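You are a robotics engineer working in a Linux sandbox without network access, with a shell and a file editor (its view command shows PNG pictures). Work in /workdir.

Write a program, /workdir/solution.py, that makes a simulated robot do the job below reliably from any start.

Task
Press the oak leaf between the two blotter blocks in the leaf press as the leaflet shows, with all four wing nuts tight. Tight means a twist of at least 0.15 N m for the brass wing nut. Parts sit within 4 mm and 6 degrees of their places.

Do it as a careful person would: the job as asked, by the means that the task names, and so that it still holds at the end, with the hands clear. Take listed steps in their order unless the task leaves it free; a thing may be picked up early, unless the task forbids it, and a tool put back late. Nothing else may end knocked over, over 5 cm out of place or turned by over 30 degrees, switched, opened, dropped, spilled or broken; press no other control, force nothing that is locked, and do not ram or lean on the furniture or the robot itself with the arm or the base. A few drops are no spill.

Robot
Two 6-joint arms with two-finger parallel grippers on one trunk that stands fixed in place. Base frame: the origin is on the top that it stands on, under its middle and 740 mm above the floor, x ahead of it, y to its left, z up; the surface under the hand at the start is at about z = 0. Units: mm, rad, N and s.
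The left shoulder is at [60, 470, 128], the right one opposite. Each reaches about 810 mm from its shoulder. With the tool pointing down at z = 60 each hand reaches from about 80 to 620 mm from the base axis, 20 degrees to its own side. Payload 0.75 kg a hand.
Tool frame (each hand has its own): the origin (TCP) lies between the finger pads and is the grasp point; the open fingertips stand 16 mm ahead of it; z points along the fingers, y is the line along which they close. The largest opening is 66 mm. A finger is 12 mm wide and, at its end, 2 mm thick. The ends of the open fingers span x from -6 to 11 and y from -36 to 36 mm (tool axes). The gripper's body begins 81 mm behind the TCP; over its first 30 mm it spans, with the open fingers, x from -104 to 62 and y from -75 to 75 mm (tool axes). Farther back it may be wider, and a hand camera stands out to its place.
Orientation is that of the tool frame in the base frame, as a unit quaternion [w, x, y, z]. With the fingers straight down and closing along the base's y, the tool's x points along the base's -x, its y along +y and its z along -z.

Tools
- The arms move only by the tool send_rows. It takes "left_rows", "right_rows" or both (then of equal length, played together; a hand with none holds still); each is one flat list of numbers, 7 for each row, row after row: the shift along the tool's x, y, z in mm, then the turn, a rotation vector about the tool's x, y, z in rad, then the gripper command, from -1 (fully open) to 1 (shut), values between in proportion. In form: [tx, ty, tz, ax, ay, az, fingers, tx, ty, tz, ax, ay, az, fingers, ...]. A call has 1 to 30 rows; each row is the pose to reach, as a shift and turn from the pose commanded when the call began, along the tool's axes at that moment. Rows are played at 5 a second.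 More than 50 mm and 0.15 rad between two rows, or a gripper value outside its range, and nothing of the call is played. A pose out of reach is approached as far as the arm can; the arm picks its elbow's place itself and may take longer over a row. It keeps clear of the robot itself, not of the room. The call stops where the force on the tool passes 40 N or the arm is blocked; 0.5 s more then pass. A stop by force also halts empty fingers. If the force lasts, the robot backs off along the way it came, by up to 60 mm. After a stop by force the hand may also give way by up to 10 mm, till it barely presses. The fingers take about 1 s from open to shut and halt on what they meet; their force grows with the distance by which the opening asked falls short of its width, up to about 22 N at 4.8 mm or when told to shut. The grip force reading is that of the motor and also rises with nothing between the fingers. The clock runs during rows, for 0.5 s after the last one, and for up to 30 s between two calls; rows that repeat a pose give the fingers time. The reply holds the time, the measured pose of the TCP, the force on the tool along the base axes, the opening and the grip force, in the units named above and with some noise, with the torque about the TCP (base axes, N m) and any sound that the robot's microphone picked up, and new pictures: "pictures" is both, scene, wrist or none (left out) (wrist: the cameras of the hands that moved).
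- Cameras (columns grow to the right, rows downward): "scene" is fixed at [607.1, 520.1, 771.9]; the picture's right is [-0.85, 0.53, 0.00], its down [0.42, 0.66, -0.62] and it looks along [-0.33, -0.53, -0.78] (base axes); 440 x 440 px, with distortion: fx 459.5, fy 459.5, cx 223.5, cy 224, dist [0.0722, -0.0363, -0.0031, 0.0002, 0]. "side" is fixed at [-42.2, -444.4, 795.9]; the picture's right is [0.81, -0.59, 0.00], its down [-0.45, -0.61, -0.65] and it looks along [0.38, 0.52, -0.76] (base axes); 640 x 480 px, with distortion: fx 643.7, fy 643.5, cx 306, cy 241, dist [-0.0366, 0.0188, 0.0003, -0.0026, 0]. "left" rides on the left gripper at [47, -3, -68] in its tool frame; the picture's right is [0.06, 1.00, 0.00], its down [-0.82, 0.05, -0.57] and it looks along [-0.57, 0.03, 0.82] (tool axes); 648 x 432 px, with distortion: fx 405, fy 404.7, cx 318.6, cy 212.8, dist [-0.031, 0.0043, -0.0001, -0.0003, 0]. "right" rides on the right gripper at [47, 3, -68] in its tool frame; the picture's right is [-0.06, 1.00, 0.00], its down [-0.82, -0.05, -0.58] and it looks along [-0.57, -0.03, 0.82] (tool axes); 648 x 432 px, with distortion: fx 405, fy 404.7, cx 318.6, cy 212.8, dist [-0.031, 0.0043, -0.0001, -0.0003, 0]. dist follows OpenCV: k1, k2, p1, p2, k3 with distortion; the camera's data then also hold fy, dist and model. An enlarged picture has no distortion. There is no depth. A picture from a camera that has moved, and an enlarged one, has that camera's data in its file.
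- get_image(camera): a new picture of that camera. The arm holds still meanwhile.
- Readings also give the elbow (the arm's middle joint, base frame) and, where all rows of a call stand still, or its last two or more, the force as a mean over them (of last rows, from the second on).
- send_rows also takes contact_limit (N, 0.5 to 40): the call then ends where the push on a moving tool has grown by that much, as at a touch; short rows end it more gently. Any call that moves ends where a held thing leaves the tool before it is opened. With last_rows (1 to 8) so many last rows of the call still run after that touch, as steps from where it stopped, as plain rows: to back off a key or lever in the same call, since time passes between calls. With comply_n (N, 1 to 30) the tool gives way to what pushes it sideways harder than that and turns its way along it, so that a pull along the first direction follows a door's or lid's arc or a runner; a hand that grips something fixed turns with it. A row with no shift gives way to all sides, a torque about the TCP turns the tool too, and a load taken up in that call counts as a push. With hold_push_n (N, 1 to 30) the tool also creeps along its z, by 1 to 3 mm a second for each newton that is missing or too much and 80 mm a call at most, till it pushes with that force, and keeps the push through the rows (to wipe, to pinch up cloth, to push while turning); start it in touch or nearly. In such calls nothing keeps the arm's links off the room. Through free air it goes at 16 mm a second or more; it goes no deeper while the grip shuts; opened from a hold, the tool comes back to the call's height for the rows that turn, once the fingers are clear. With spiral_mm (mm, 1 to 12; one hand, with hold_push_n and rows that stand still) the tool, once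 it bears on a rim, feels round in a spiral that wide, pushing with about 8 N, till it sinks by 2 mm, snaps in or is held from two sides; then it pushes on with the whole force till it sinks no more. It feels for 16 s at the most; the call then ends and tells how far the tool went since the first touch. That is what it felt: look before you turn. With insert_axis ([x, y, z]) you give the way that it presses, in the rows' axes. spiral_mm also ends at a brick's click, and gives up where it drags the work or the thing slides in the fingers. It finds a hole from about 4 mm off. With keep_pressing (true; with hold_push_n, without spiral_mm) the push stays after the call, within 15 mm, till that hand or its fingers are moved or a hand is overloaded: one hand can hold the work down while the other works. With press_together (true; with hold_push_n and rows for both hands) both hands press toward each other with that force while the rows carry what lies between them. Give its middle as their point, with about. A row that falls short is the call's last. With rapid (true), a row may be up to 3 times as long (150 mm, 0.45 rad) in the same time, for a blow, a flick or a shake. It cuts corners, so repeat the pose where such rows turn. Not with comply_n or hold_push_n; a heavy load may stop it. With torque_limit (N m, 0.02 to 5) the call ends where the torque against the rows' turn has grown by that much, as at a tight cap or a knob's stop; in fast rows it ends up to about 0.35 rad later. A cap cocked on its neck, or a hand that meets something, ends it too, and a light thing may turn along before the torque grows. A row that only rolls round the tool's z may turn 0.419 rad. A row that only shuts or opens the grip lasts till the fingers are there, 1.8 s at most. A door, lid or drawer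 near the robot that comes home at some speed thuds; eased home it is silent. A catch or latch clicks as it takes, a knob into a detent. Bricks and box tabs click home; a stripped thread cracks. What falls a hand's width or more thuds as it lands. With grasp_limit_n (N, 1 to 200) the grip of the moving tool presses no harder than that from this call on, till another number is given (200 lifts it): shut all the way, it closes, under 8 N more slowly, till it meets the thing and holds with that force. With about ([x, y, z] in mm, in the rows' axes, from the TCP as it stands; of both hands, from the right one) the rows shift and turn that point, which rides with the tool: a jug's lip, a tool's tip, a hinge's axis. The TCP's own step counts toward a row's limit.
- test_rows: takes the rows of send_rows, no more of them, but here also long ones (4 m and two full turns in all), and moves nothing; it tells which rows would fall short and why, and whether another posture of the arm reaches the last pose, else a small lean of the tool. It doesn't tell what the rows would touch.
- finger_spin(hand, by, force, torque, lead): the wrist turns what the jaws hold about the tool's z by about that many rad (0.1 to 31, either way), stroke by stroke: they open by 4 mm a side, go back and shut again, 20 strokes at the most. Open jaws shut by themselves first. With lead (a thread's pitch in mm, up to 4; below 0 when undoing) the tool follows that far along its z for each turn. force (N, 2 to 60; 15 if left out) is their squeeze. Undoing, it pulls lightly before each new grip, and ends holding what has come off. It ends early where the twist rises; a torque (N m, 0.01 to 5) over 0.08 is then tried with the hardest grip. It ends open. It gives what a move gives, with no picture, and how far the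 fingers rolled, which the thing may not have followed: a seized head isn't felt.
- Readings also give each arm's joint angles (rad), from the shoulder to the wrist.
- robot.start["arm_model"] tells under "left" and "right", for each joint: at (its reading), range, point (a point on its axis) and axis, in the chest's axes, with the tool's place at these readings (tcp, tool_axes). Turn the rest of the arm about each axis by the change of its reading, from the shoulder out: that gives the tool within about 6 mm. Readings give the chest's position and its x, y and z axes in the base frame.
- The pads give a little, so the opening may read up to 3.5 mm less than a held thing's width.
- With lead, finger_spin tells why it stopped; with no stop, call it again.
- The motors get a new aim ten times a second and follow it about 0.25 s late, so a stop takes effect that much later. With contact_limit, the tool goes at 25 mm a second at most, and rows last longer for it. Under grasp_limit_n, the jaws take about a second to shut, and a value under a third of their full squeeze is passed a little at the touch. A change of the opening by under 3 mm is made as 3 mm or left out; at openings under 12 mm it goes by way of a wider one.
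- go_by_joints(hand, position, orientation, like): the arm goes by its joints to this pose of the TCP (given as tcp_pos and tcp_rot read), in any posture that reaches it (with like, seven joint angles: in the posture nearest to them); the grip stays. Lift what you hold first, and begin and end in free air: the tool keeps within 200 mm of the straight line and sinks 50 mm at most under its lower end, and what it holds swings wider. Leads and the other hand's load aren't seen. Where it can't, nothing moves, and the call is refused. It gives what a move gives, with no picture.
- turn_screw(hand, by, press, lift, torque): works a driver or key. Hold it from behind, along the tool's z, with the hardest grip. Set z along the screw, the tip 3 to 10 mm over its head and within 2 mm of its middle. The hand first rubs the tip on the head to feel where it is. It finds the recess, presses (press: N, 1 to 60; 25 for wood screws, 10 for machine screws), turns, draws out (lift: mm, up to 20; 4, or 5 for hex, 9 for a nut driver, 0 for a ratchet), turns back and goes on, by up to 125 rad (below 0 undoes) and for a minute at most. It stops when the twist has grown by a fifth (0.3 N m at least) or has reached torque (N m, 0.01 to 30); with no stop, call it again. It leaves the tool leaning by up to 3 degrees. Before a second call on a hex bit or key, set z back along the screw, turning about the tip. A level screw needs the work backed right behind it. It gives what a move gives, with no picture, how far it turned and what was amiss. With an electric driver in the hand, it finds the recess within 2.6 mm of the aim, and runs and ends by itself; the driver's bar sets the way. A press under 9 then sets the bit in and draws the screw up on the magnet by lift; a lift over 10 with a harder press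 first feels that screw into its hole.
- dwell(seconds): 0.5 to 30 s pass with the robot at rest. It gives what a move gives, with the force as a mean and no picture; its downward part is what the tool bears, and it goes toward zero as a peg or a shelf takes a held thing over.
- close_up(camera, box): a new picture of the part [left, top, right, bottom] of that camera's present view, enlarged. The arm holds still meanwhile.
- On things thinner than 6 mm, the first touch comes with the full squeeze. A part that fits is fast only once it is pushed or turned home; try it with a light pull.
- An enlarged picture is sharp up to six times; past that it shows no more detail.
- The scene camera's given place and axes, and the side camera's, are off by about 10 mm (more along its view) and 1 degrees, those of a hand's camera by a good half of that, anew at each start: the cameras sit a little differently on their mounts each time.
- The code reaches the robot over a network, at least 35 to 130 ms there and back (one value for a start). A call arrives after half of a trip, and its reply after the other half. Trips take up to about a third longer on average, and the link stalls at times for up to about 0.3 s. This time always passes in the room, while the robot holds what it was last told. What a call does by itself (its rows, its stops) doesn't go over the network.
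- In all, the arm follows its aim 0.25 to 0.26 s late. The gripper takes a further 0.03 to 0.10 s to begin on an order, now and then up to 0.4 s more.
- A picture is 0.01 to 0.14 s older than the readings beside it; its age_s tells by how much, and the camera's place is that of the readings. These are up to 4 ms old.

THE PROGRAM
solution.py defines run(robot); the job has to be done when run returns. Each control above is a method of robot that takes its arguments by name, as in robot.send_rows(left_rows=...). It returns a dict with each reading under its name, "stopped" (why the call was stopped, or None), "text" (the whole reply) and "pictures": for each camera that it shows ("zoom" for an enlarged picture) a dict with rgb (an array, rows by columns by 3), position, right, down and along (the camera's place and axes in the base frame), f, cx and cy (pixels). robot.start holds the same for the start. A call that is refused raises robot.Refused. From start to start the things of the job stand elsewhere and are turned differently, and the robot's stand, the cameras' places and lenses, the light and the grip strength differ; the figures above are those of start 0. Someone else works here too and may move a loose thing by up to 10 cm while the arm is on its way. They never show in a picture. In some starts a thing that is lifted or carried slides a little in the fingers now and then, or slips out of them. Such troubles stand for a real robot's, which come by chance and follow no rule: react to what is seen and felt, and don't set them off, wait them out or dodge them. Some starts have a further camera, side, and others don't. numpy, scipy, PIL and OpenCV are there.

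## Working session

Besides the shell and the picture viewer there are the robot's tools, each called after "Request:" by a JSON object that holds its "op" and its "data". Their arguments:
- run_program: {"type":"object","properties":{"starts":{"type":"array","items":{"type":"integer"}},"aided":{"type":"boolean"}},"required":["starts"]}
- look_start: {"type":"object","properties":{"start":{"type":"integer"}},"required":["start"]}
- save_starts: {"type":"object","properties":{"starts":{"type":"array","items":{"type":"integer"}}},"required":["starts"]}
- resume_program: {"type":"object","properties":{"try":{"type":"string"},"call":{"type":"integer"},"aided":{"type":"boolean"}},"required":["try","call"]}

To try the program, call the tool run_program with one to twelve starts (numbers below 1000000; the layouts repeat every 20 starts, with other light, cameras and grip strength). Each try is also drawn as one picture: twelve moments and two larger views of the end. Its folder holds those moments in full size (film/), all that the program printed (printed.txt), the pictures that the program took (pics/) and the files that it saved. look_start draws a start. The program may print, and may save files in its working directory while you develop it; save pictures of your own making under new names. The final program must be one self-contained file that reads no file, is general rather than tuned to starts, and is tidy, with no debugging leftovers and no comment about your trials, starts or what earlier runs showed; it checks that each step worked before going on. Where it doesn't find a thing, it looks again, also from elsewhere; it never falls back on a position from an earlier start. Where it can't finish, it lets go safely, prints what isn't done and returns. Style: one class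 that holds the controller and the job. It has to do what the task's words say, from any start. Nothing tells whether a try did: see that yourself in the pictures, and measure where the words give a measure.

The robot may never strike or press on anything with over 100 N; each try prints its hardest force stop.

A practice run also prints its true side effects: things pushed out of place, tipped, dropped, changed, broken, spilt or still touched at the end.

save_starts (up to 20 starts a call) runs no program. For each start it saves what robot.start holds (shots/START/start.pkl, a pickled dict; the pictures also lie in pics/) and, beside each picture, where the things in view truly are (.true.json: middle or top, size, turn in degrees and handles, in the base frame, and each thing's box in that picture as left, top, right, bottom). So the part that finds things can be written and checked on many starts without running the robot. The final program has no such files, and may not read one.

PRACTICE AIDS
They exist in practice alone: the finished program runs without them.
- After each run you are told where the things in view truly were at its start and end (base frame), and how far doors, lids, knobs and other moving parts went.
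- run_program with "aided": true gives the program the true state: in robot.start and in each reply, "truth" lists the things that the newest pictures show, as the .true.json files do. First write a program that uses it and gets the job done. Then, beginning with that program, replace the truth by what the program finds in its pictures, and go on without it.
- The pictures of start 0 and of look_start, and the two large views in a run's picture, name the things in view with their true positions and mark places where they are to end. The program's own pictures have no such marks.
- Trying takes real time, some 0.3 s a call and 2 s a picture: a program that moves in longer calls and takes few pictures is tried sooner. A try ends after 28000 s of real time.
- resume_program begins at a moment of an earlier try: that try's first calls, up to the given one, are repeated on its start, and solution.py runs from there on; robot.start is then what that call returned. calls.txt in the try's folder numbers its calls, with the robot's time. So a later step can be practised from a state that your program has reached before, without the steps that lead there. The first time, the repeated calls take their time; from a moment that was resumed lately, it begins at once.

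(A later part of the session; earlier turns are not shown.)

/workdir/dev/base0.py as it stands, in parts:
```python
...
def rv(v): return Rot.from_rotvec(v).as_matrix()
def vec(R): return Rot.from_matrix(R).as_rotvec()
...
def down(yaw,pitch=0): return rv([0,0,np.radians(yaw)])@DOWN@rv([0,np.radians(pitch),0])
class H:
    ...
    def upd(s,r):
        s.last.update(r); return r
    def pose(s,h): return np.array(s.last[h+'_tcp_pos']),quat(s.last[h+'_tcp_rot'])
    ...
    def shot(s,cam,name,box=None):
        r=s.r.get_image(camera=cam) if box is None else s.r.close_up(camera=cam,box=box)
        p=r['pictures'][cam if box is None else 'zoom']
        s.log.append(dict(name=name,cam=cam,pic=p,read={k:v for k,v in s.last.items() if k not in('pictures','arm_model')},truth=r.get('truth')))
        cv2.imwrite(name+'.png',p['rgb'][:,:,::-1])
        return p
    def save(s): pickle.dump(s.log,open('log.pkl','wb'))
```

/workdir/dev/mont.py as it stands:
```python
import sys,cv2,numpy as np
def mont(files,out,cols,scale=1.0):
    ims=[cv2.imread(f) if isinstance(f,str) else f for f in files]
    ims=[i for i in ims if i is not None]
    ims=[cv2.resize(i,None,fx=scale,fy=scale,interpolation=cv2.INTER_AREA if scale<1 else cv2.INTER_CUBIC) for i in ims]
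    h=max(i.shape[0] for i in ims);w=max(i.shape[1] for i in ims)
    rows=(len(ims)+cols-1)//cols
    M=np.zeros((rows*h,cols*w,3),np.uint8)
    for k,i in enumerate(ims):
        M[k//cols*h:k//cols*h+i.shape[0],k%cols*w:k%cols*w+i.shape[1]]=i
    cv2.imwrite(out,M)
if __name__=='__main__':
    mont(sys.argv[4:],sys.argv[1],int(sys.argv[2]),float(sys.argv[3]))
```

```bash
cd /workdir; ls runs; cat runs/003*/printed.txt | cut -c1-1500
```

```text
002_start6
003_start6
[{'name': 'leaf press base', 'centre': [245.0, -1.0, 40.0], 'size': [210.0, 110.0, 62.0], 'yaw': 31.0, 'tilt': 0, 'foot_top_z': [9.0, 72.0]}, {'name': 'blotter block', 'centre': [210.0, 220.0, 26.0], 'size': [148.0, 56.0, 9.0], 'yaw': -90.0, 'tilt': 0, 'foot_top_z': [21.0, 30.0]}, {'name': 'blotter block', 'centre': [390.0, 220.0, 26.0], 'size': [148.0, 56.0, 9.0], 'yaw': -90.0, 'tilt': 0, 'foot_top_z': [21.0, 30.0]}, {'name': 'orange oak leaf', 'centre': [300.0, 225.0, 22.0], 'size': [135.0, 52.0, 2.0], 'yaw': -90.0, 'tilt': 0, 'foot_top_z': [21.0, 23.0]}, {'name': 'press top plate', 'centre': [230.0, -255.0, 43.0], 'size': [210.0, 110.0, 47.0], 'yaw': -90.0, 'tilt': 0, 'foot_top_z': [19.0, 66.0]}, {'name': 'brass wing nut', 'centre': [345.0, -225.0, 15.0], 'size': [36.0, 14.0, 21.0], 'yaw': 95.0, 'tilt': 115, 'foot_top_z': [4.0, 26.0]}, {'name': 'brass wing nut', 'centre': [416.0, -207.0, 16.0], 'size': [36.0, 14.0, 21.0], 'yaw': -70.0, 'tilt': 90, 'foot_top_z': [9.0, 23.0]}, {'name': 'brass wing nut', 'centre': [335.0, -295.0, 20.0], 'size': [36.0, 14.0, 21.0], 'yaw': -90.0, 'tilt': 0, 'foot_top_z': [9.0, 30.0]}, {'name': 'brass wing nut', 'centre': [414.0, -280.0, 16.0], 'size': [36.0, 14.0, 21.0], 'yaw': -104.0, 'tilt': 90, 'foot_top_z': [8.0, 24.0]}, {'name': 'press parts board', 'centre': [305.0,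 -15.0, 11.0], 'size': [720.0, 280.0, 21.0], 'yaw': -90.0, 'tilt': 0, 'foot_top_z': [0.0, 21.0]}, {'name': 'leaf press leaflet', 'centre': [564.0, -5.0, 133.0], 'size': [420.0,
time: 0.9
left_tcp_pos: [288.6, 19.4, 223.8]
left_tcp_rot: [-0.004, 0.003, 1.0, 0.007]
left_force: [4.6, -10.8, 6.5]
left_mean force: [5.41, -10.15, 6.08]
left_wrist_torque: [0.34, 0.1, 0.04]
left_finger_gap: 66.1
left_finger_force: 0.0
left_joint angles: [1.101, 0.606, 0.0, 0.688, 0.0, 1.864, 1.096]
left_elbow: [158.9, 274.1, 341.1]
right_tcp_pos: [352.2, -306.4, 226.2]
right_tcp_rot: [-0.008, -0.001, 1.0, -0.001]
right_force: [0.5, 0.6, 1.0]
right_mean force: [0.38, 0.51, 0.64]
right_wrist_torque: [-0.13, -0.02, -0.02]
right_finger_gap: 66.1
right_finger_force: 0.1
right_joint angles: [0.506, -0.072, 0.0, 1.662, 0.007, 1.567, 0.503]
right_elbow: [93.0, -452.1, 431.9]
left joints allow a turn about the tool's z of: [4.014, -1.92]
chest position: [0.1, 0.1, 128.1]
chest axes: [[1.0, 0.0, 0.0], [0.0, 1.0, 0.0], [0.0, 0.0, 1.0]]
dict_keys(['stopped', 'text', 'time', 'left_tcp_pos', 'left_tcp_rot', 'left_force', 'left_mean force', 'left_wrist_torque', 'left_finger_gap', 'left_finger_force', 'left_joint angles', 'left_elbow', 'right_tcp_pos', 'right_tcp_rot', 'right_force', 'right_mean force', 'right_wrist_torque', 'right_finger_gap', 'right_finger_force', 'right_joint angles', 'right_elbow', "left joints allow a turn about the tool's z of", 'chest position', 'chest axes', 'truth', 'pictures'])
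taken dict_keys(['stopped', 'text', 'taken', 'truth', 'pictures'])
  go left 0 err [-0.2  0.8  0.1] [-0.3   0.4   0.29] F [3.0, -8.0, 5.1] None
  go left 1 err [-0.7  0.4 -0.1] [ 0.05 -0.18 -0.22] F [3.9, -7.3, 5.5] None
  go left 2 err [-1.3 -0.1 -0.3] [-0.04 -0.29 -0.36] F [2.3, -1.7, 0.2] None
  go left 0 err [ 1.3 -1.6  6.1] [-0.24 -0.57 -0.16] F [1.1, -1.5, 4.4] None
  go left 1 err [0.1 0.4 0. ] [-0.49 -0.16  0.4 ] F [0.3, -1.4, 5.5] None
  go left 2 err [-0.7  1.8 -3.8] [0.49 0.49 0.32] F [-2.6, 5.1, -1.1] None
  go left 3 err [-0.7  2.3 -3.6] [0.65 0.49 0.16] F [-0.7, 2.1, -4.4] None
  go left 0 err [-4.1 -1.9  2.6] [-0.24 -0.08 -0.32] F [-5.7, 7.2, 0.5] None
  go left 1 err [ 0.5 -0.5  0.4] [ 0.    0.16 -0.16] F [-7.8, 6.2, 0.9] None
  go left 2 err [ 0.7 -0.7  0.4] [-0.16  0.   -0.16] F [-6.9, 6.4, 1.1] None
  go left 0 err [ 1.7  2.  -7.1] [0.57 0.46 0.34] F [-0.4, -0.3, -7.1] None
  go left 1 err [0.2 0.3 0.4] [ 0.23  0.11 -0.11] F [-0.1, 0.0, -7.3] None
  go left 2 err [ 0.8 -0.4  2.2] [-0.11 -0.23 -0.11] F [4.1, -3.5, -3.2] None
-0.5 50.0 0.1 21.5
0 32.9 0.1 23.1
0.5 16.1 0.1 24.9
1 0.0 25.8 26.6
  go left 0 err [-1.3  2.1 -3. ] [-0.23  0.34  0.23] F [0.1, -0.3, -7.2] None
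  go right 0 err [ 1.3 -0.6 -2. ] [-0.67  0.4  -0.15] F [6.0, 7.3, 2.7] None
  go right 1 err [0.4 0.1 0.7] [-0.11 -0.41 -0.02] F [6.3, 7.4, 2.5] None
  go right 2 err [-0.4  1.3  0. ] [ 0.2  -0.18  0.16] F [4.3, 7.1, 0.3] None
  go right 0 err [1.5 1.7 4.5] [ 0.46 -0.92  0.11] F [1.2, 1.0, 5.2] None
  go right 1 err [ 0.3  1.2 -0.8] [0.46 0.23 0.11] F [-0.5, 0.5, 2.5] None
  go right 2 err [ 0.  -0.5 -1.1] [-0.11  0.34 -0.23] F [2.5, 1.4, 0.1] None
  go right 0 err [-2.6 -5.  -1.8] [-0.46  0.23  0.11] F [-6.4, -6.0, -0.4] None
  go right 1 err [0.4 0.2 0.7] [-0.34  0.    0.  ] F [-6.9, -6.9, -0.6] None
  go right 2 err [-0.7  1.6  0.3] [0.   0.34 0.11] F [-5.2, -4.7, 1.5] None
  go right 0 err [ 2.4  1.9 -4. ] [ 0.16 -0.32 -0.65] F [6.1, 7.6, -1.3] None
  go right 1 err [-0.9 -1.2 -1.2] [-0.32  0.    0.  ] F [5.2, 6.1, -3.2] None
  go right 2 err [-1.5 -1.4 -0.6] [-0.24  0.08  0.49] F [4.2, 4.4, -1.2] None
  go right 0 err [ 2.3 -1.6  4.7] [ 0.42 -0.24  0.32] F [-5.2, -13.3, -4.3] None
  go right 1 err [0.3 1.4 1.4] [-0.19 -0.17 -0.15] F [-5.8, -15.1, -3.3] None
  go right 2 err [0.2 1.6 0.9] [-0.08 -0.14 -0.15] F [2.6, 5.1, 4.3] None
[1, 0, 0] [ 1.63 -0.76  4.1 ] [0.16 0.28 0.11] [4.4, 10.6, 3.1] 49.0
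[1, 0, 0] [ 2.3  -0.34  4.61] [ 0.24  0.42 -0.  ] [6.0, 13.9, 1.8] 49.9
[1, 0, 0] [ 2.15 -0.31  2.63] [0.41 0.23 0.14] [7.2, 18.6, 1.3] 50.8
[1, 0, 0] [ 1.88 -0.04  0.63] [ 0.   -0.   -0.14] [7.5, 18.0, 1.3] 51.7
[-1, 0, 0] [ 0.09  0.05 -0.2 ] [0. 0. 0.] [3.5, 9.3, -1.6] 52.5
[-1, 0, 0] [-1.17  1.2  -3.14] [-0.41 -0.23 -0.  ] [-1.9, -5.5, -4.6] 53.4
[-1, 0, 0] [-1.57  0.31 -1.92] [-0.16 -0.28 -0.11] [-4.1, -9.2, -4.3] 54.2
[-1, 0, 0] [-1.55  0.67 -3.61] [-0.16 -0.28  0.  ] [-5.5, -12.8, -2.8] 55.0
[-1, 0, 0] [-1.42 -0.74 -1.2 ] [-0.08 -0.14  0.  ] [-5.6, -13.2, -3.5] 55.9
[-1, 0, 0] [-2.07  0.74 -0.6 ] [-0.08 -0.14  0.  ] [-5.2, -14.7, -3.0] 56.8
[0, 1, 0] [-0.68  0.76  0.  ] [ 0.08  0.14 -0.  ] [-5.2, -14.8, -3.1] 57.6
[0, 1, 0] [-0.67  0.53 -0.  ] [0. 0. 0.] [-5.7, -15.1, -3.9] 58.5
[0, 1, 0] [-1.13  1.31  0.9 ] [0.   0.   0.11] [-6.9, -15.8, -3.7] 59.3
[0, 1, 0] [ 0.38  2.09 -0.61] [0. 0. 0.] [-5.3, -15.3, -4.0] 60.2
[0, -1, 0] [0. 0. 0.] [0. 0. 0.] [-0.2, 0.6, 1.1] 61.0
[0, -1, 0] [ 0.46 -0.19  0.9 ] [ 0.08  0.14 -0.  ] [3.2, 7.5, 3.7] 61.9
[0, -1, 0] [ 0.95 -1.4   3.01] [ 0.16  0.28 -0.11] [3.3, 10.4, 3.2] 62.7
[0, -1, 0] [-0.15 -2.5   3.62] [ 0.16  0.28 -0.  ] [5.5, 15.0, 2.1] 63.6
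[0, -1, 0] [-0.26 -0.95  1.41] [0.11 0.03 0.  ] [5.1, 15.9, 0.9] 64.4
[0, -1, 0] [ 0.21 -2.51  2.43] [ 0.27  0.31 -0.  ] [7.2, 18.4, 0.9] 65.3
[0, 0, 1] [ 0.09 -0.37  1.81] [0. 0. 0.] [7.3, 17.9, 2.2] 66.1
[0, 0, 1] [-0.42  0.11  0.29] [-0.08 -0.14  0.11] [7.0, 17.0, 1.6] 67.0
[0, 0, 1] [ 0.55 -0.55  2.42] [-0.03  0.11 -0.  ] [6.1, 17.2, 1.4] 67.8
[0, 0, 1] [-0.45 -0.03  0.29] [-0.16 -0.28 -0.11] [5.9, 15.8, 2.0] 68.7
[0, 0, -1] [ 0.19 -0.12  0.1 ] [0.19 0.17 0.  ] [6.2, 17.1, 0.8] 69.6
[0, 0, -1] [ 0.1  -0.17 -0.1 ] [0. 0. 0.] [3.4, 7.7, -3.3] 70.4
[0, 0, -1] [ 0.53 -0.3  -1.39] [ 0.08  0.14 -0.  ] [-0.1, -0.6, -6.3] 71.3
[0, 0, -1] [-0.09 -0.8  -1.59] [ 0.08  0.14 -0.  ] [-0.3, 0.6, -5.3] 72.1
[0, 0, -1] [-0.56  0.18 -2.31] [ 0.03 -0.11  0.  ] [-0.9, 0.2, -5.3] 73.0
[0, 0, -1] [ 0.74 -0.64 -1.08] [ 0.05  0.25 -0.  ] [0.0, 0.7, -6.8] 73.8
```

```bash
cd /workdir/runs/003*; python3 ../../dev/mont.py ../../dev/m1.png 3 1 l_high.png l_blot.png l_leaf.png l_leaf2.png l_g0.png l_g1.png r_high.png r_nut.png r_nut2.png r_plate.png r_base.png l_g0.5.png
```

```text
(no output)
```

View /workdir/dev/m1.png

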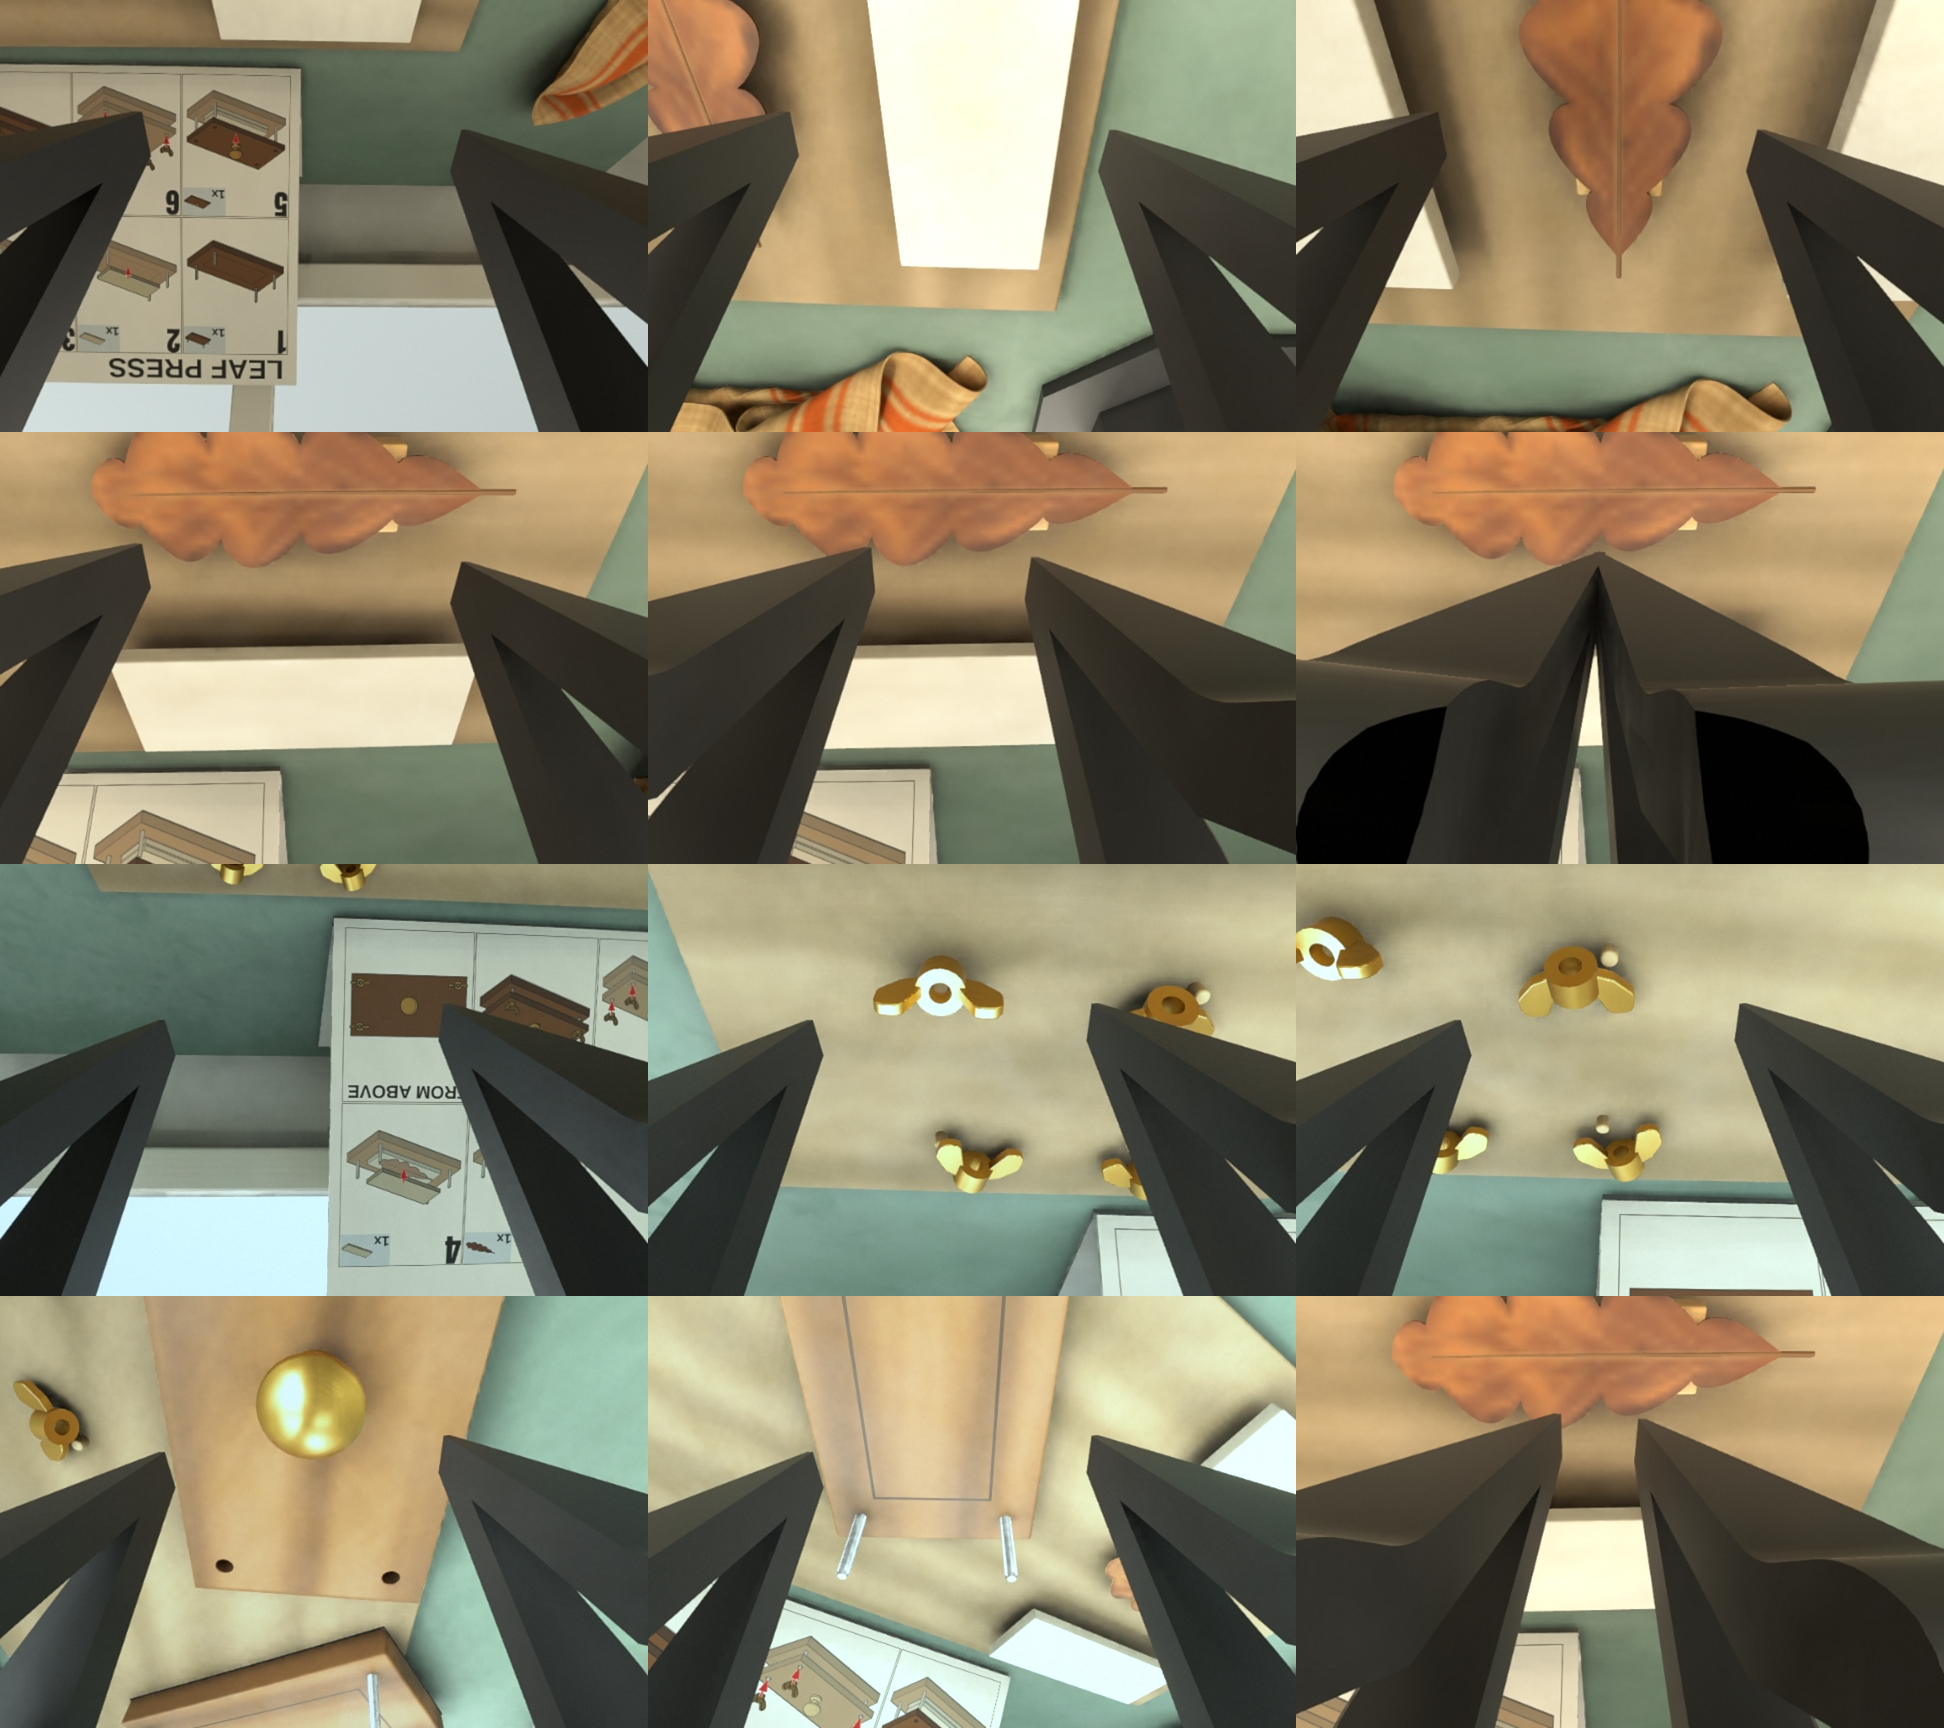

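```bash
cd /workdir
cat dev/base0.py > solution.py; cat >> solution.py <<'E'
def run(robot):
    h=H(robot); rng=np.random.default_rng(1); data=[]
    cmd={}
    keep=lambda r:{k:v for k,v in r.items() if k not in('pictures','truth','text')}
    for rep,(pl,pr,yl,yr,pt) in enumerate([([300,220,130],[330,-230,130],90,0,0),([280,330,150],[280,0,150],40,30,0),([280,30,150],[300,-300,160],-30,-60,0),([250,250,250],[260,-200,250],0,0,30)]):
        for hand,p,y in ((('left',pl,yl),('right',pr,yr)) if rep<2 else (('right',pr,yr),('left',pl,yl))):
            R=down(y,pt); q=Rot.from_matrix(R).as_quat()
            r=robot.go_by_joints(hand=hand,position=[float(x) for x in p],orientation=[float(q[3]),float(q[0]),float(q[1]),float(q[2])])
            if rep==0: print(r['text'])
            cmd[hand]=(np.array(p,float),R)
        data.append((dict(cmd),keep(r),'joints'))
        c0=dict(cmd)
        for i in range(40):
            rows={}
            sc=rng.choice([1,3,10,25])
            hold=int(rng.choice([0,0,3]))
            n=int(rng.choice([1,3])) if sc<25 else 4
            for hand in cmd:
                p,R=cmd[hand]
                if sc==25: p2=c0[hand][0]+rng.uniform(-1,1,3)*25; R2=c0[hand][1]@rv(rng.uniform(-1,1,3)*.08)
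                else: p2=p+rng.uniform(-1,1,3)*sc; R2=R@rv(rng.uniform(-1,1,3)*sc*.004)
                d=R.T@(p2-p); w=vec(R.T@R2)
                rr=[]
                for k in list(range(1,n+1))+[n]*hold: rr+=list(d*k/n)+list(w*k/n)+[-1]
                rows[hand+'_rows']=[float(x) for x in rr]
                cmd[hand]=(p2,R2)
            r=robot.send_rows(**rows)
            data.append((dict(cmd),keep(r),(sc,n,hold)))
            if i%10==0:
                r=robot.dwell(seconds=2); data.append((dict(cmd),keep(r),'dwell'))
    pickle.dump((robot.start['arm_model'],data),open('data.pkl','wb'))
E
```

```text
(no output)
```

Request:
{"op": "run_program", "data": {"starts": [6,3]}}

```text
start 6: the program ran to its end; ended at 275 s after 184 calls; force stops 0; side effects: none; picture: runs/004_start6/film.png
truly, at the start (base frame, mm): leaf press base middle [245.0, -1.0, 40.0], turned 31.0 degrees; blotter block middle [210.0, 220.0, 26.0], turned -90.0 degrees; blotter block middle [390.0, 220.0, 26.0], turned -90.0 degrees; orange oak leaf middle [300.0, 225.0, 22.0], turned -90.0 degrees; press top plate middle [230.0, -255.0, 43.0], turned -90.0 degrees; brass wing nut middle [345.0, -225.0, 15.0], turned 95.0 degrees; brass wing nut middle [416.0, -207.0, 16.0], turned -70.0 degrees; brass wing nut middle [335.0, -295.0, 20.0], turned -90.0 degrees; brass wing nut middle [414.0, -280.0, 16.0], turned -104.0 degrees; press parts board middle [305.0, -15.0, 11.0], turned -90.0 degrees; leaf press leaflet middle [564.0, -5.0, 133.0], turned -91.0 degrees
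truly, at the end (base frame, mm): leaf press base middle [245.0, -1.0, 40.0], turned 31.0 degrees; blotter block middle [210.0, 220.0, 26.0], turned -90.0 degrees; blotter block middle [390.0, 220.0, 26.0], turned -90.0 degrees; orange oak leaf middle [300.0, 225.0, 22.0], turned -90.0 degrees; press top plate middle [230.0, -255.0, 43.0], turned -90.0 degrees; brass wing nut middle [345.0, -225.0, 15.0], turned 95.0 degrees; brass wing nut middle [416.0, -207.0, 16.0], turned -70.0 degrees; brass wing nut middle [335.0, -295.0, 20.0], turned -90.0 degrees; brass wing nut middle [414.0, -280.0, 16.0], turned -104.0 degrees; press parts board middle [305.0, -15.0, 11.0], turned -90.0 degrees; striped runner middle [341.0, 479.0, 15.0], its own corners [[341.0, 455.0, 1.0], [194.0, 528.0, 25.0], [211.0, 397.0, 1.0], [498.0, 447.0, 1.0]], 25% lying open; leaf press leaflet middle [564.0, -5.0, 133.0], turned -91.0 degrees
time: 2.2
left_tcp_pos: [299.3, 220.0, 122.6]
left_tcp_rot: [0.0, -0.706, 0.708, 0.013]
left_force: [9.0, -8.4, 1.1]
left_wrist_torque: [0.29, 0.18, -0.02]
left_finger_gap: 66.1
left_finger_force: 0.0
left_joint angles: [0.806, 0.035, 0.0, 1.888, 0.002, 1.244, 2.374]
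left_elbow: [108.0, 420.0, 426.0]
right_tcp_pos: [352.2, -306.4, 226.1]
right_tcp_rot: [-0.008, -0.001, 1.0, -0.001]
right_force: [0.4, 0.6, 0.5]
right_wrist_torque: [-0.12, -0.02, -0.02]
right_finger_gap: 66.1
right_finger_force: 0.1
right_joint angles: [0.506, -0.072, 0.0, 1.662, 0.007, 1.567, 0.503]
right_elbow: [93.0, -452.1, 431.9]
chest position: [0.1, 0.1, 128.1]
chest axes: [[1.0, 0.0, 0.0], [0.0, 1.0, 0.0], [0.0, 0.0, 1.0]]
time: 3.4
left_tcp_pos: [299.1, 220.2, 122.4]
left_tcp_rot: [0.0, -0.706, 0.708, 0.013]
left_force: [8.9, -9.2, 1.4]
left_wrist_torque: [0.27, 0.17, -0.08]
left_finger_gap: 66.1
left_finger_force: 0.1
left_joint angles: [0.806, 0.033, 0.0, 1.89, 0.002, 1.244, 2.374]
left_elbow: [108.0, 420.0, 426.0]
right_tcp_pos: [329.2, -230.9, 129.4]
right_tcp_rot: [-0.003, -0.002, 1.0, 0.0]
right_force: [0.6, 0.2, 4.1]
right_wrist_torque: [-0.12, 0.21, -0.02]
right_finger_gap: 66.1
right_finger_force: 0.1
right_joint angles: [0.724, 0.056, 0.0, 1.838, 0.003, 1.253, 0.717]
right_elbow: [117.0, -419.0, 423.9]
chest position: [0.1, 0.1, 128.1]
chest axes: [[1.0, 0.0, 0.0], [0.0, 1.0, 0.0], [0.0, 0.0, 1.0]]

start 3: the program ran to its end; ended at 263 s after 184 calls; force stops 0; side effects: none; picture: runs/004_start3/film.png
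truly, at the start (base frame, mm): leaf press base middle [298.0, 115.0, 40.0], turned -29.0 degrees; blotter block middle [260.0, 320.0, 26.0], turned -90.0 degrees; blotter block middle [440.0, 320.0, 26.0], turned -90.0 degrees; orange oak leaf middle [350.0, 325.0, 22.0], turned -90.0 degrees; press top plate middle [280.0, -155.0, 43.0], turned -90.0 degrees; brass wing nut middle [385.0, -115.0, 20.0], turned -90.0 degrees; brass wing nut middle [455.0, -115.0, 20.0], turned -90.0 degrees; brass wing nut middle [395.0, -191.0, 16.0], turned -108.0 degrees; brass wing nut middle [455.0, -195.0, 20.0], turned -90.0 degrees; press parts board middle [355.0, 85.0, 11.0], turned -90.0 degrees; leaf press leaflet middle [619.0, 59.0, 133.0], turned -91.0 degrees
truly, at the end (base frame, mm): leaf press base middle [298.0, 115.0, 40.0], turned -29.0 degrees; blotter block middle [260.0, 320.0, 26.0], turned -90.0 degrees; blotter block middle [440.0, 320.0, 26.0], turned -90.0 degrees; orange oak leaf middle [350.0, 325.0, 22.0], turned -90.0 degrees; press top plate middle [280.0, -155.0, 43.0], turned -90.0 degrees; brass wing nut middle [385.0, -115.0, 20.0], turned -90.0 degrees; brass wing nut middle [455.0, -115.0, 20.0], turned -90.0 degrees; brass wing nut middle [395.0, -191.0, 16.0], turned -108.0 degrees; brass wing nut middle [455.0, -195.0, 20.0], turned -90.0 degrees; press parts board middle [355.0, 85.0, 11.0], turned -90.0 degrees; leaf press leaflet middle [619.0, 59.0, 133.0], turned -91.0 degrees; striped runner middle [391.0, 580.0, 15.0], its own corners [[391.0, 555.0, 1.0], [244.0, 628.0, 25.0], [261.0, 497.0, 1.0], [548.0, 548.0, 1.0]], 25% lying open
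time: 1.9
left_tcp_pos: [299.4, 220.0, 122.6]
left_tcp_rot: [0.0, -0.703, 0.711, 0.015]
left_force: [7.8, -9.1, 0.4]
left_wrist_torque: [0.28, 0.17, -0.08]
left_finger_gap: 65.9
left_finger_force: 0.1
left_joint angles: [0.806, 0.037, 0.0, 1.887, 0.0, 1.248, 2.367]
left_elbow: [108.9, 419.1, 425.9]
right_tcp_pos: [318.6, -150.7, 224.7]
right_tcp_rot: [-0.005, -0.003, 1.0, -0.007]
right_force: [-1.0, -0.8, -0.7]
right_wrist_torque: [0.19, -0.06, 0.02]
right_finger_gap: 65.9
right_finger_force: 0.1
right_joint angles: [0.89, 0.188, 0.0, 1.34, 0.0, 1.632, 0.885]
right_elbow: [132.0, -380.9, 412.0]
chest position: [0.0, -0.1, 128.1]
chest axes: [[1.0, 0.0, 0.0], [0.0, 1.0, 0.0], [0.0, 0.0, 1.0]]
time: 3.3
left_tcp_pos: [299.3, 220.1, 122.5]
left_tcp_rot: [0.0, -0.703, 0.711, 0.015]
left_force: [7.6, -7.8, 1.2]
left_wrist_torque: [0.29, 0.12, -0.08]
left_finger_gap: 65.9
left_finger_force: 0.0
left_joint angles: [0.806, 0.037, 0.0, 1.887, 0.0, 1.248, 2.367]
left_elbow: [108.9, 419.1, 425.9]
right_tcp_pos: [328.8, -229.2, 121.6]
right_tcp_rot: [-0.01, -0.002, 1.0, -0.01]
right_force: [9.5, 8.1, 1.0]
right_wrist_torque: [-0.14, 0.24, -0.06]
right_finger_gap: 65.9
right_finger_force: 0.1
right_joint angles: [0.731, 0.082, 0.0, 1.831, 0.0, 1.255, 0.726]
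right_elbow: [122.0, -414.0, 422.2]
chest position: [0.0, -0.1, 128.1]
chest axes: [[1.0, 0.0, 0.0], [0.0, 1.0, 0.0], [0.0, 0.0, 1.0]]
```

```bash
cd /workdir; python3 -c "import matplotlib; print(matplotlib.__version__)"; pip list 2>/dev/null | head -30; cat > dev/kin.py <<'E'
import numpy as np
from scipy.spatial.transform import Rotation as Rot
def quat(q): return Rot.from_quat([q[1],q[2],q[3],q[0]]).as_matrix()
def rv(v): return Rot.from_rotvec(v).as_matrix()
def vec(R): return Rot.from_matrix(R).as_rotvec()
J6=[0,1,3,4,5,6]
class Kin:
    def __init__(s,m,chest=(0,0,128.)):
        s.at=np.array(m['at'])[J6]; s.pt=np.array(m['point'])[J6]+chest; s.ax=np.array(m['axis'])[J6]; s.ax/=np.linalg.norm(s.ax,axis=1)[:,None]
        s.p=np.array(m['tcp'])+chest; s.R=Rot.from_matrix(np.array(m['tool_axes']).T).as_matrix()
    def fk(s,q,jac=False):
        R=np.eye(3);t=np.zeros(3);A=[];P=[]
        for i in range(6):
            A.append(R@s.ax[i]);P.append(R@s.pt[i]+t)
            r=rv(s.ax[i]*(q[i]-s.at[i])); t=t+R@(s.pt[i]-r@s.pt[i]); R=R@r
        p=R@s.p+t
        if jac: return p,R@s.R,np.array([np.r_[np.cross(a,p-c),a] for a,c in zip(A,P)]).T
        return p,R@s.R
    def ik(s,p,R,q):
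        q=np.array(q,float)
        for i in range(30):
            p0,R0,J=s.fk(q,True); e=np.r_[p-p0,vec(R@R0.T)]
            dq=np.linalg.solve(J,e); q+=dq*min(1,.4/max(1e-9,abs(dq).max()))
            if abs(dq).max()<1e-7: break
        return q
E
cat > dev/an1.py <<'E'
import sys,pickle; sys.path.insert(0,'/workdir/dev')
from kin import *
np.set_printoptions(precision=2,suppress=True,linewidth=200)
am,data=pickle.load(open(sys.argv[1],'rb'))
hand=sys.argv[2]
K=Kin(am[hand]); prev=None
for cmd,r,tag in data[int(sys.argv[3]):int(sys.argv[4])]:
    q=np.array(r[hand+'_joint angles'])[J6]
    p,R,J=K.fk(q,True)
    qc=K.ik(*cmd[hand],q)
    tau=J.T@np.r_[np.array(r[hand+'_force'])/1000,r[hand+'_wrist_torque']]
    if prev is not None:
        print(np.round((qc-prev)*1000).astype(int),np.round((qc-q)*1000).astype(int),tau,np.round(np.linalg.norm(p-r[hand+'_tcp_pos']),1),tag)
    prev=qc
E
python3 dev/an1.py runs/004_start6/data.pkl right 44 90
```

```text
[ 399  674 -993  -40  385  -61] [  2  -6 -15  -5   0  -2] [ 0.34  1.8   4.45  0.12  3.14 -0.  ] 0.5 joints
[  -8   50 -101    8   74   -7] [ -6   0 -27   4  10  -9] [-0.14  1.75  4.53 -0.1   3.45  0.  ] 0.7 (np.int64(10), 3, 0)
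[0 0 0 0 0 0] [ -6   0 -25   4  10  -9] [-0.19  1.97  4.03 -0.14  2.84  0.05] 0.3 dwell
[ -13 -138  302    0 -272  -83] [ -3 -36  -3  -1  -6  -4] [ 0.23 -0.65 -4.7   0.06 -3.58  0.03] 0.5 (np.int64(25), 4, 3)
[ 1 -2  3 -3 -1  1] [ -2 -35   0  -4  -7  -2] [ 0.53 -0.56 -4.83  0.22 -3.72  0.04] 0.5 (np.int64(1), 1, 0)
[  1  21 -39  -7  28  10] [  0 -14 -18  -7   7   5] [-0.01  1.85  2.93  0.12  1.49  0.05] 0.4 (np.int64(3), 3, 3)
[ 1  0  2  1 -3 -1] [  1 -14 -15  -7   4   3] [-0.07  1.3   1.39  0.03  0.5  -0.03] 0.3 (np.int64(1), 3, 0)
[   7  144 -307  -17  324  134] [  4  -4 -17  -1   4   4] [-0.21  1.95  4.68 -0.09  3.62  0.  ] 0.5 (np.int64(25), 4, 0)
[  3 -27  42   2 -26  -2] [  0 -31  -1   0  -2   0] [-0.11 -0.8  -3.84 -0.   -3.34 -0.  ] 0.4 (np.int64(3), 1, 3)
[-25 -32  55  25 -42   1] [ -4 -38   1   2  -3   1] [ 0.1  -1.01 -5.13 -0.   -4.39  0.02] 0.2 (np.int64(10), 3, 0)
[ -1   7 -10  -1  -8  -3] [ -3 -31  -6   1  -8   1] [0.17 2.21 1.95 0.02 0.6  0.01] 0.4 (np.int64(3), 1, 3)
[-3 -3 -1 -9  3 -9] [ -3 -33  -4  -3  -5  -4] [ 0.09  0.07 -2.88  0.1  -2.75 -0.01] 0.7 (np.int64(3), 3, 0)
[  0   6 -10  -1   8   4] [ -3 -27 -14  -4   5   1] [ 0.17  0.93 -0.2   0.14 -0.68 -0.03] 0.4 (np.int64(1), 3, 3)
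[0 0 0 0 0 0] [ -3 -27 -14  -4   5   1] [ 0.23  0.55 -0.49  0.16 -0.76  0.01] 0.4 dwell
[ 0  0 -5  1 15 -8] [ -2 -25 -14  -3   8  -7] [-0.07 -0.04 -2.04  0.01 -2.05  0.05] 0.5 (np.int64(3), 1, 3)
[  57  -86  252   16 -327   39] [  0 -36   1   1  -2   4] [-0.24 -0.64 -4.91 -0.13 -3.82 -0.02] 0.5 (np.int64(25), 4, 3)
[ -17   56 -104  -30  233  -80] [ -6  -7 -14  -3   2  -5] [ 0.25  1.22  4.29  0.21  3.13 -0.  ] 0.5 (np.int64(25), 4, 0)
[  -9  155 -294   -2  127  -32] [ -7  -5 -17  -3   1  -3] [0.24 2.28 4.55 0.13 3.53 0.06] 0.8 (np.int64(25), 4, 3)
[  -3   70 -104    7   60  -26] [ -3 -12  -6  -3  -2  -6] [0.44 2.64 4.9  0.08 4.12 0.06] 0.7 (np.int64(10), 1, 0)
[ 2  4 -6 -1  4  5] [ -1 -10 -11   1   3  -2] [-0.28  1.55  3.93  0.    3.66 -0.04] 0.9 (np.int64(1), 3, 0)
[ 0 -2  1 -5  0 -5] [ -1 -13  -5  -4  -2  -7] [-0.03  2.51  4.83  0.09  4.16 -0.  ] 0.8 (np.int64(1), 1, 0)
[  6   7 -20  -2   8  16] [  1  -7 -18   0   3  -2] [-0.39  2.46  4.54 -0.01  3.91 -0.05] 0.6 (np.int64(3), 1, 0)
[ 10   1 -11 -13   5   7] [  1 -12  -8  -6   1  -2] [-0.29  2.64  4.74  0.06  4.07 -0.03] 0.3 (np.int64(3), 1, 0)
[ 4  1 -3 -5  1  2] [  5 -15  -2  -7  -3   0] [ 0.06  1.29  2.87  0.13  2.66 -0.03] 0.5 (np.int64(1), 3, 3)
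[0 0 0 0 0 0] [  5 -15   0  -7  -5   0] [ 0.25  1.1   2.66  0.22  2.55 -0.02] 0.4 dwell
[ 14  32 -35  -4  21 -27] [  5  -6 -19  -4   7  -4] [-0.32  1.68  3.44  0.05  3.22 -0.01] 0.4 (np.int64(10), 3, 0)
[  0 -16  33   0 -21  -3] [  5 -22  14  -5 -14  -7] [ 0.41 -2.13 -1.83  0.22 -0.78 -0.01] 0.4 (np.int64(1), 3, 0)
[-1 -5 12 -2 -8 -4] [  4 -25  -8  -5   3  -5] [-0.15 -0.13 -1.28  0.05 -1.61 -0.02] 0.8 (np.int64(1), 1, 0)
[  0   4 -10   9  14  11] [  2 -22 -18   0   8   6] [-0.02  1.98  1.23 -0.06  0.05  0.02] 0.4 (np.int64(3), 1, 3)
[  10 -290  414  -18 -246  111] [  1 -45  11  -4 -11   4] [-0.08 -0.98 -4.89 -0.07 -3.92 -0.04] 0.5 (np.int64(25), 4, 0)
[ -47  286 -475   30  250  -57] [ -4  -7 -13   3   3  -4] [-0.2   2.57  4.39 -0.12  3.95  0.04] 0.4 (np.int64(25), 4, 0)
[  26 -117  251   91 -131   30] [  1 -36  -3   5  -2   1] [-0.19 -1.2  -5.24 -0.02 -4.88 -0.01] 0.7 (np.int64(25), 4, 3)
[ -8 -61  90  15 -67  17] [ -3 -41   3   3  -7   3] [-0.36 -1.39 -5.18 -0.03 -4.39  0.01] 0.5 (np.int64(10), 3, 3)
[  13  327 -709 -108  481   -5] [  5  26 -92 -25  62  -8] [ 0.26 -0.37  0.41  0.17  1.08 -0.05] 0.3 (np.int64(25), 4, 0)
[-10  10  13  39  -4  23] [ -2  12 -59 -14  45   0] [ 0.2  -0.79 -0.05 -0.    0.64  0.02] 0.4 (np.int64(10), 1, 3)
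[0 0 0 0 0 0] [ -2  10 -58 -14  45   0] [-0.   -0.66 -0.   -0.07  0.61  0.04] 0.5 dwell
[-8  9  3 25 -5 -7] [ -8  12 -49  -2  40  -7] [ 0.31 -0.97 -0.34  0.    0.28  0.07] 0.5 (np.int64(10), 3, 0)
[ 24 -38  52 -24 -40  20] [ 16 -24   0 -26   6  11] [ 0.34 -0.89 -0.13  0.21  0.6  -0.07] 0.5 (np.int64(10), 3, 0)
[  0 -38  75   2 -38   2] [ 16 -46   0 -24   8   6] [-0.05  0.94 -0.94 -0.06 -2.44  0.  ] 0.3 (np.int64(1), 1, 0)
[ -1 -23  44  -3 -19   1] [ 15 -50   0 -27   6   7] [ 0.61  0.21 -2.11  0.2  -3.6   0.  ] 0.8 (np.int64(1), 1, 0)
[   2   70 -119   -5   30  -35] [ 17 -24   0 -25   5   5] [-0.14 -0.75 -0.13  0.03  0.46 -0.03] 0.8 (np.int64(10), 1, 3)
[ 1 15 -2 27  2  0] [18 -8  0  2  8  5] [-0.09 -1.42 -0.47  0.1   0.46 -0.06] 0.3 (np.int64(10), 3, 0)
[-1  1 -1 -1 -1  3] [17 -7  0  0  7  7] [ 0.08 -1.22 -0.32 -0.04  0.54  0.01] 0.3 (np.int64(1), 1, 0)
[ -50 -127  173    2 -110  -16] [  14  151 -369    2  192   14] [-0.46 -1.1  -4.99  0.01 -4.72  0.05] 0.4 (np.int64(25), 4, 0)
[ -1 -32  66   0 -49 -13] [  13  131 -323    2  167    9] [-0.09 -1.8  -5.38  0.14 -4.64 -0.01] 0.6 (np.int64(3), 3, 3)Traceback (most recent call last):
  File "<string>", line 1, in <module>
    import matplotlib; print(matplotlib.__version__)
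    ^^^^^^^^^^^^^^^^^
ModuleNotFoundError: No module named 'matplotlib'
```

```bash
cd /workdir
cat dev/base0.py > solution.py; cat >> solution.py <<'E'
def run(robot):
    h=H(robot); rng=np.random.default_rng(1)
    T={}
    for t in robot.start['truth']: T.setdefault(t['name'],[]).append(t)
    def jgo(hand,p,R):
        q=Rot.from_matrix(R).as_quat()
        try:
            h.upd(robot.go_by_joints(hand=hand,position=[float(x) for x in p],orientation=[float(q[3]),float(q[0]),float(q[1]),float(q[2])],like=h.last[hand+'_joint angles'])); return True
        except robot.Refused as e: print(hand,p,str(e)[:100]); return False
    def view(hand,target,dist,yaw,pitch,name,boxes=()):
        R=down(yaw,pitch); al=R@np.array([-.57,0,.82]); c=np.array(target)-al*dist
        if not jgo(hand,c-R@np.array([47,0,-68.]),R): return
        h.upd(robot.dwell(seconds=.5))
        h.shot(hand,name)
        for i,b in enumerate(boxes): h.shot(hand,f'{name}_z{i}',b)
    B=np.array(T['leaf press base'][0]['centre']); B[2]=30; by=T['leaf press base'][0]['yaw']
    jgo('left',[250,330,200],down(0))
    Z=[[216,144,432,288]]
    view('right',B,300,by,35,'base_top',Z)
    view('right',B,260,by,0,'base_o1',Z)
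    view('right',B,260,by+60,-15,'base_o2',Z)
    P=np.array(T['press top plate'][0]['centre']); P[2]=35
    view('right',P,300,90,35,'plate_top',Z)
    view('right',P,260,90,-10,'plate_o1',Z)
    view('right',P+[0,0,15],200,0,-25,'plate_o2',Z)
    N=[np.array(t['centre']) for t in T['brass wing nut'] if t['tilt']==0][0]
    Z2=[[243,162,405,270]]
    view('right',N,200,0,35,'nut_top',Z2)
    view('right',N,200,0,-20,'nut_o1',Z2)
    view('right',N,200,90,-20,'nut_o2',Z2)
    L=np.array(T['orange oak leaf'][0]['centre'])
    view('left',L,250,0,35,'leaf_top',[[174,116,474,316]])
    view('left',L,200,0,-25,'leaf_o1',[[174,116,474,316]])
    view('left',L+[0,-30,0],200,-80,-25,'leaf_o2',[[174,116,474,316]])
    jgo('right',[250,-300,200],down(0))
    for hand,other,sy in (('left','right',-1),('right','left',1)):
        jgo(other,[250,330*sy,200],down(0))
        for i in range(14):
            view(hand,B+rng.uniform(-15,15,3),rng.uniform(230,330),sy*60+rng.uniform(-70,70),rng.uniform(-15,20),f'cal_{hand}{i}')
    pickle.dump(robot.start['arm_model'],open('am.pkl','wb'))
    h.save()
E
```

```text
(no output)
```

Request:
{"op": "run_program", "data": {"starts": [6,11], "aided": true}}

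```text
start 6: the program ran to its end; ended at 134 s after 131 calls; force stops 0; side effects: none; picture: runs/005_start6/film.png
truly, at the start (base frame, mm): leaf press base middle [245.0, -1.0, 40.0], turned 31.0 degrees; blotter block middle [210.0, 220.0, 26.0], turned -90.0 degrees; blotter block middle [390.0, 220.0, 26.0], turned -90.0 degrees; orange oak leaf middle [300.0, 225.0, 22.0], turned -90.0 degrees; press top plate middle [230.0, -255.0, 43.0], turned -90.0 degrees; brass wing nut middle [345.0, -225.0, 15.0], turned 95.0 degrees; brass wing nut middle [416.0, -207.0, 16.0], turned -70.0 degrees; brass wing nut middle [335.0, -295.0, 20.0], turned -90.0 degrees; brass wing nut middle [414.0, -280.0, 16.0], turned -104.0 degrees; press parts board middle [305.0, -15.0, 11.0], turned -90.0 degrees; leaf press leaflet middle [564.0, -5.0, 133.0], turned -91.0 degrees
truly, at the end (base frame, mm): leaf press base middle [245.0, -1.0, 40.0], turned 31.0 degrees; blotter block middle [210.0, 220.0, 26.0], turned -90.0 degrees; blotter block middle [390.0, 220.0, 26.0], turned -90.0 degrees; orange oak leaf middle [300.0, 225.0, 22.0], turned -90.0 degrees; press top plate middle [230.0, -255.0, 43.0], turned -90.0 degrees; brass wing nut middle [345.0, -225.0, 15.0], turned 95.0 degrees; brass wing nut middle [416.0, -207.0, 16.0], turned -70.0 degrees; brass wing nut middle [335.0, -295.0, 20.0], turned -90.0 degrees; brass wing nut middle [414.0, -280.0, 16.0], turned -104.0 degrees; press parts board middle [305.0, -15.0, 11.0], turned -90.0 degrees; striped runner middle [341.0, 479.0, 15.0], its own corners [[341.0, 455.0, 1.0], [194.0, 528.0, 25.0], [211.0, 397.0, 1.0], [498.0, 447.0, 1.0]], 25% lying open; leaf press leaflet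 middle [564.0, -5.0, 133.0], turned -91.0 degrees
right [245.45  -0.73 246.93] it found no way there; nothing moved
right [239.95 -57.9  250.99] it found no way there; nothing moved

start 11: the program ran to its end; ended at 118 s after 124 calls; force stops 0; side effects: none; picture: runs/005_start11/film.png
truly, at the start (base frame, mm): leaf press base middle [277.0, -8.0, 40.0], turned -179.0 degrees; blotter block middle [222.0, 228.0, 26.0], turned -93.0 degrees; blotter block middle [402.0, 220.0, 26.0], turned -93.0 degrees; orange oak leaf middle [312.0, 229.0, 22.0], turned -93.0 degrees; press top plate middle [221.0, -247.0, 43.0], turned -93.0 degrees; brass wing nut middle [328.0, -212.0, 20.0], turned -93.0 degrees; brass wing nut middle [398.0, -215.0, 20.0], turned -93.0 degrees; brass wing nut middle [340.0, -297.0, 16.0], turned 118.0 degrees; brass wing nut middle [394.0, -295.0, 20.0], turned -93.0 degrees; press parts board middle [306.0, -11.0, 11.0], turned -93.0 degrees; leaf press leaflet middle [575.0, -15.0, 133.0], turned -90.0 degrees
truly, at the end (base frame, mm): leaf press base middle [277.0, -8.0, 40.0], turned -179.0 degrees; blotter block middle [222.0, 228.0, 26.0], turned -93.0 degrees; blotter block middle [402.0, 220.0, 26.0], turned -93.0 degrees; orange oak leaf middle [312.0, 229.0, 22.0], turned -93.0 degrees; press top plate middle [221.0, -247.0, 43.0], turned -93.0 degrees; brass wing nut middle [328.0, -212.0, 20.0], turned -93.0 degrees; brass wing nut middle [398.0, -215.0, 20.0], turned -93.0 degrees; brass wing nut middle [340.0, -297.0, 16.0], turned 118.0 degrees; brass wing nut middle [394.0, -295.0, 20.0], turned -93.0 degrees; press parts board middle [306.0, -11.0, 11.0], turned -93.0 degrees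; striped runner middle [341.0, 479.0, 15.0], its own corners [[341.0, 455.0, 1.0], [194.0, 528.0, 25.0], [211.0, 397.0, 1.0], [498.0, 447.0, 1.0]], 25% lying open; leaf press leaflet middle [575.0, -15.0, 133.0], turned -90.0 degrees
right [378.18  -6.23 175.2 ] it found no way there; nothing moved
right [342.61 110.36 144.06] it found no way there; nothing moved
left [246.13  26.33 206.13] it found no way there; nothing moved
left [228.37  28.21 247.6 ] it found no way there; nothing moved
right [271.95 -64.9  250.99] it found no way there; nothing moved
```

```bash
cd /workdir/runs/005_start11; python3 ../../dev/mont.py ../../dev/m1.png 3 1 base_top.png base_o1.png base_o2_z0.png plate_top.png plate_o1.png plate_o2_z0.png nut_top_z0.png nut_o1_z0.png nut_o2_z0.png leaf_top_z0.png leaf_o1_z0.png leaf_o2_z0.png
```

```text
[ WARN:0@0.035] global loadsave.cpp:275 findDecoder imread_('base_o1.png'): can't open/read file: check file path/integrity
[ WARN:0@0.035] global loadsave.cpp:275 findDecoder imread_('base_o2_z0.png'): can't open/read file: check file path/integrity
```

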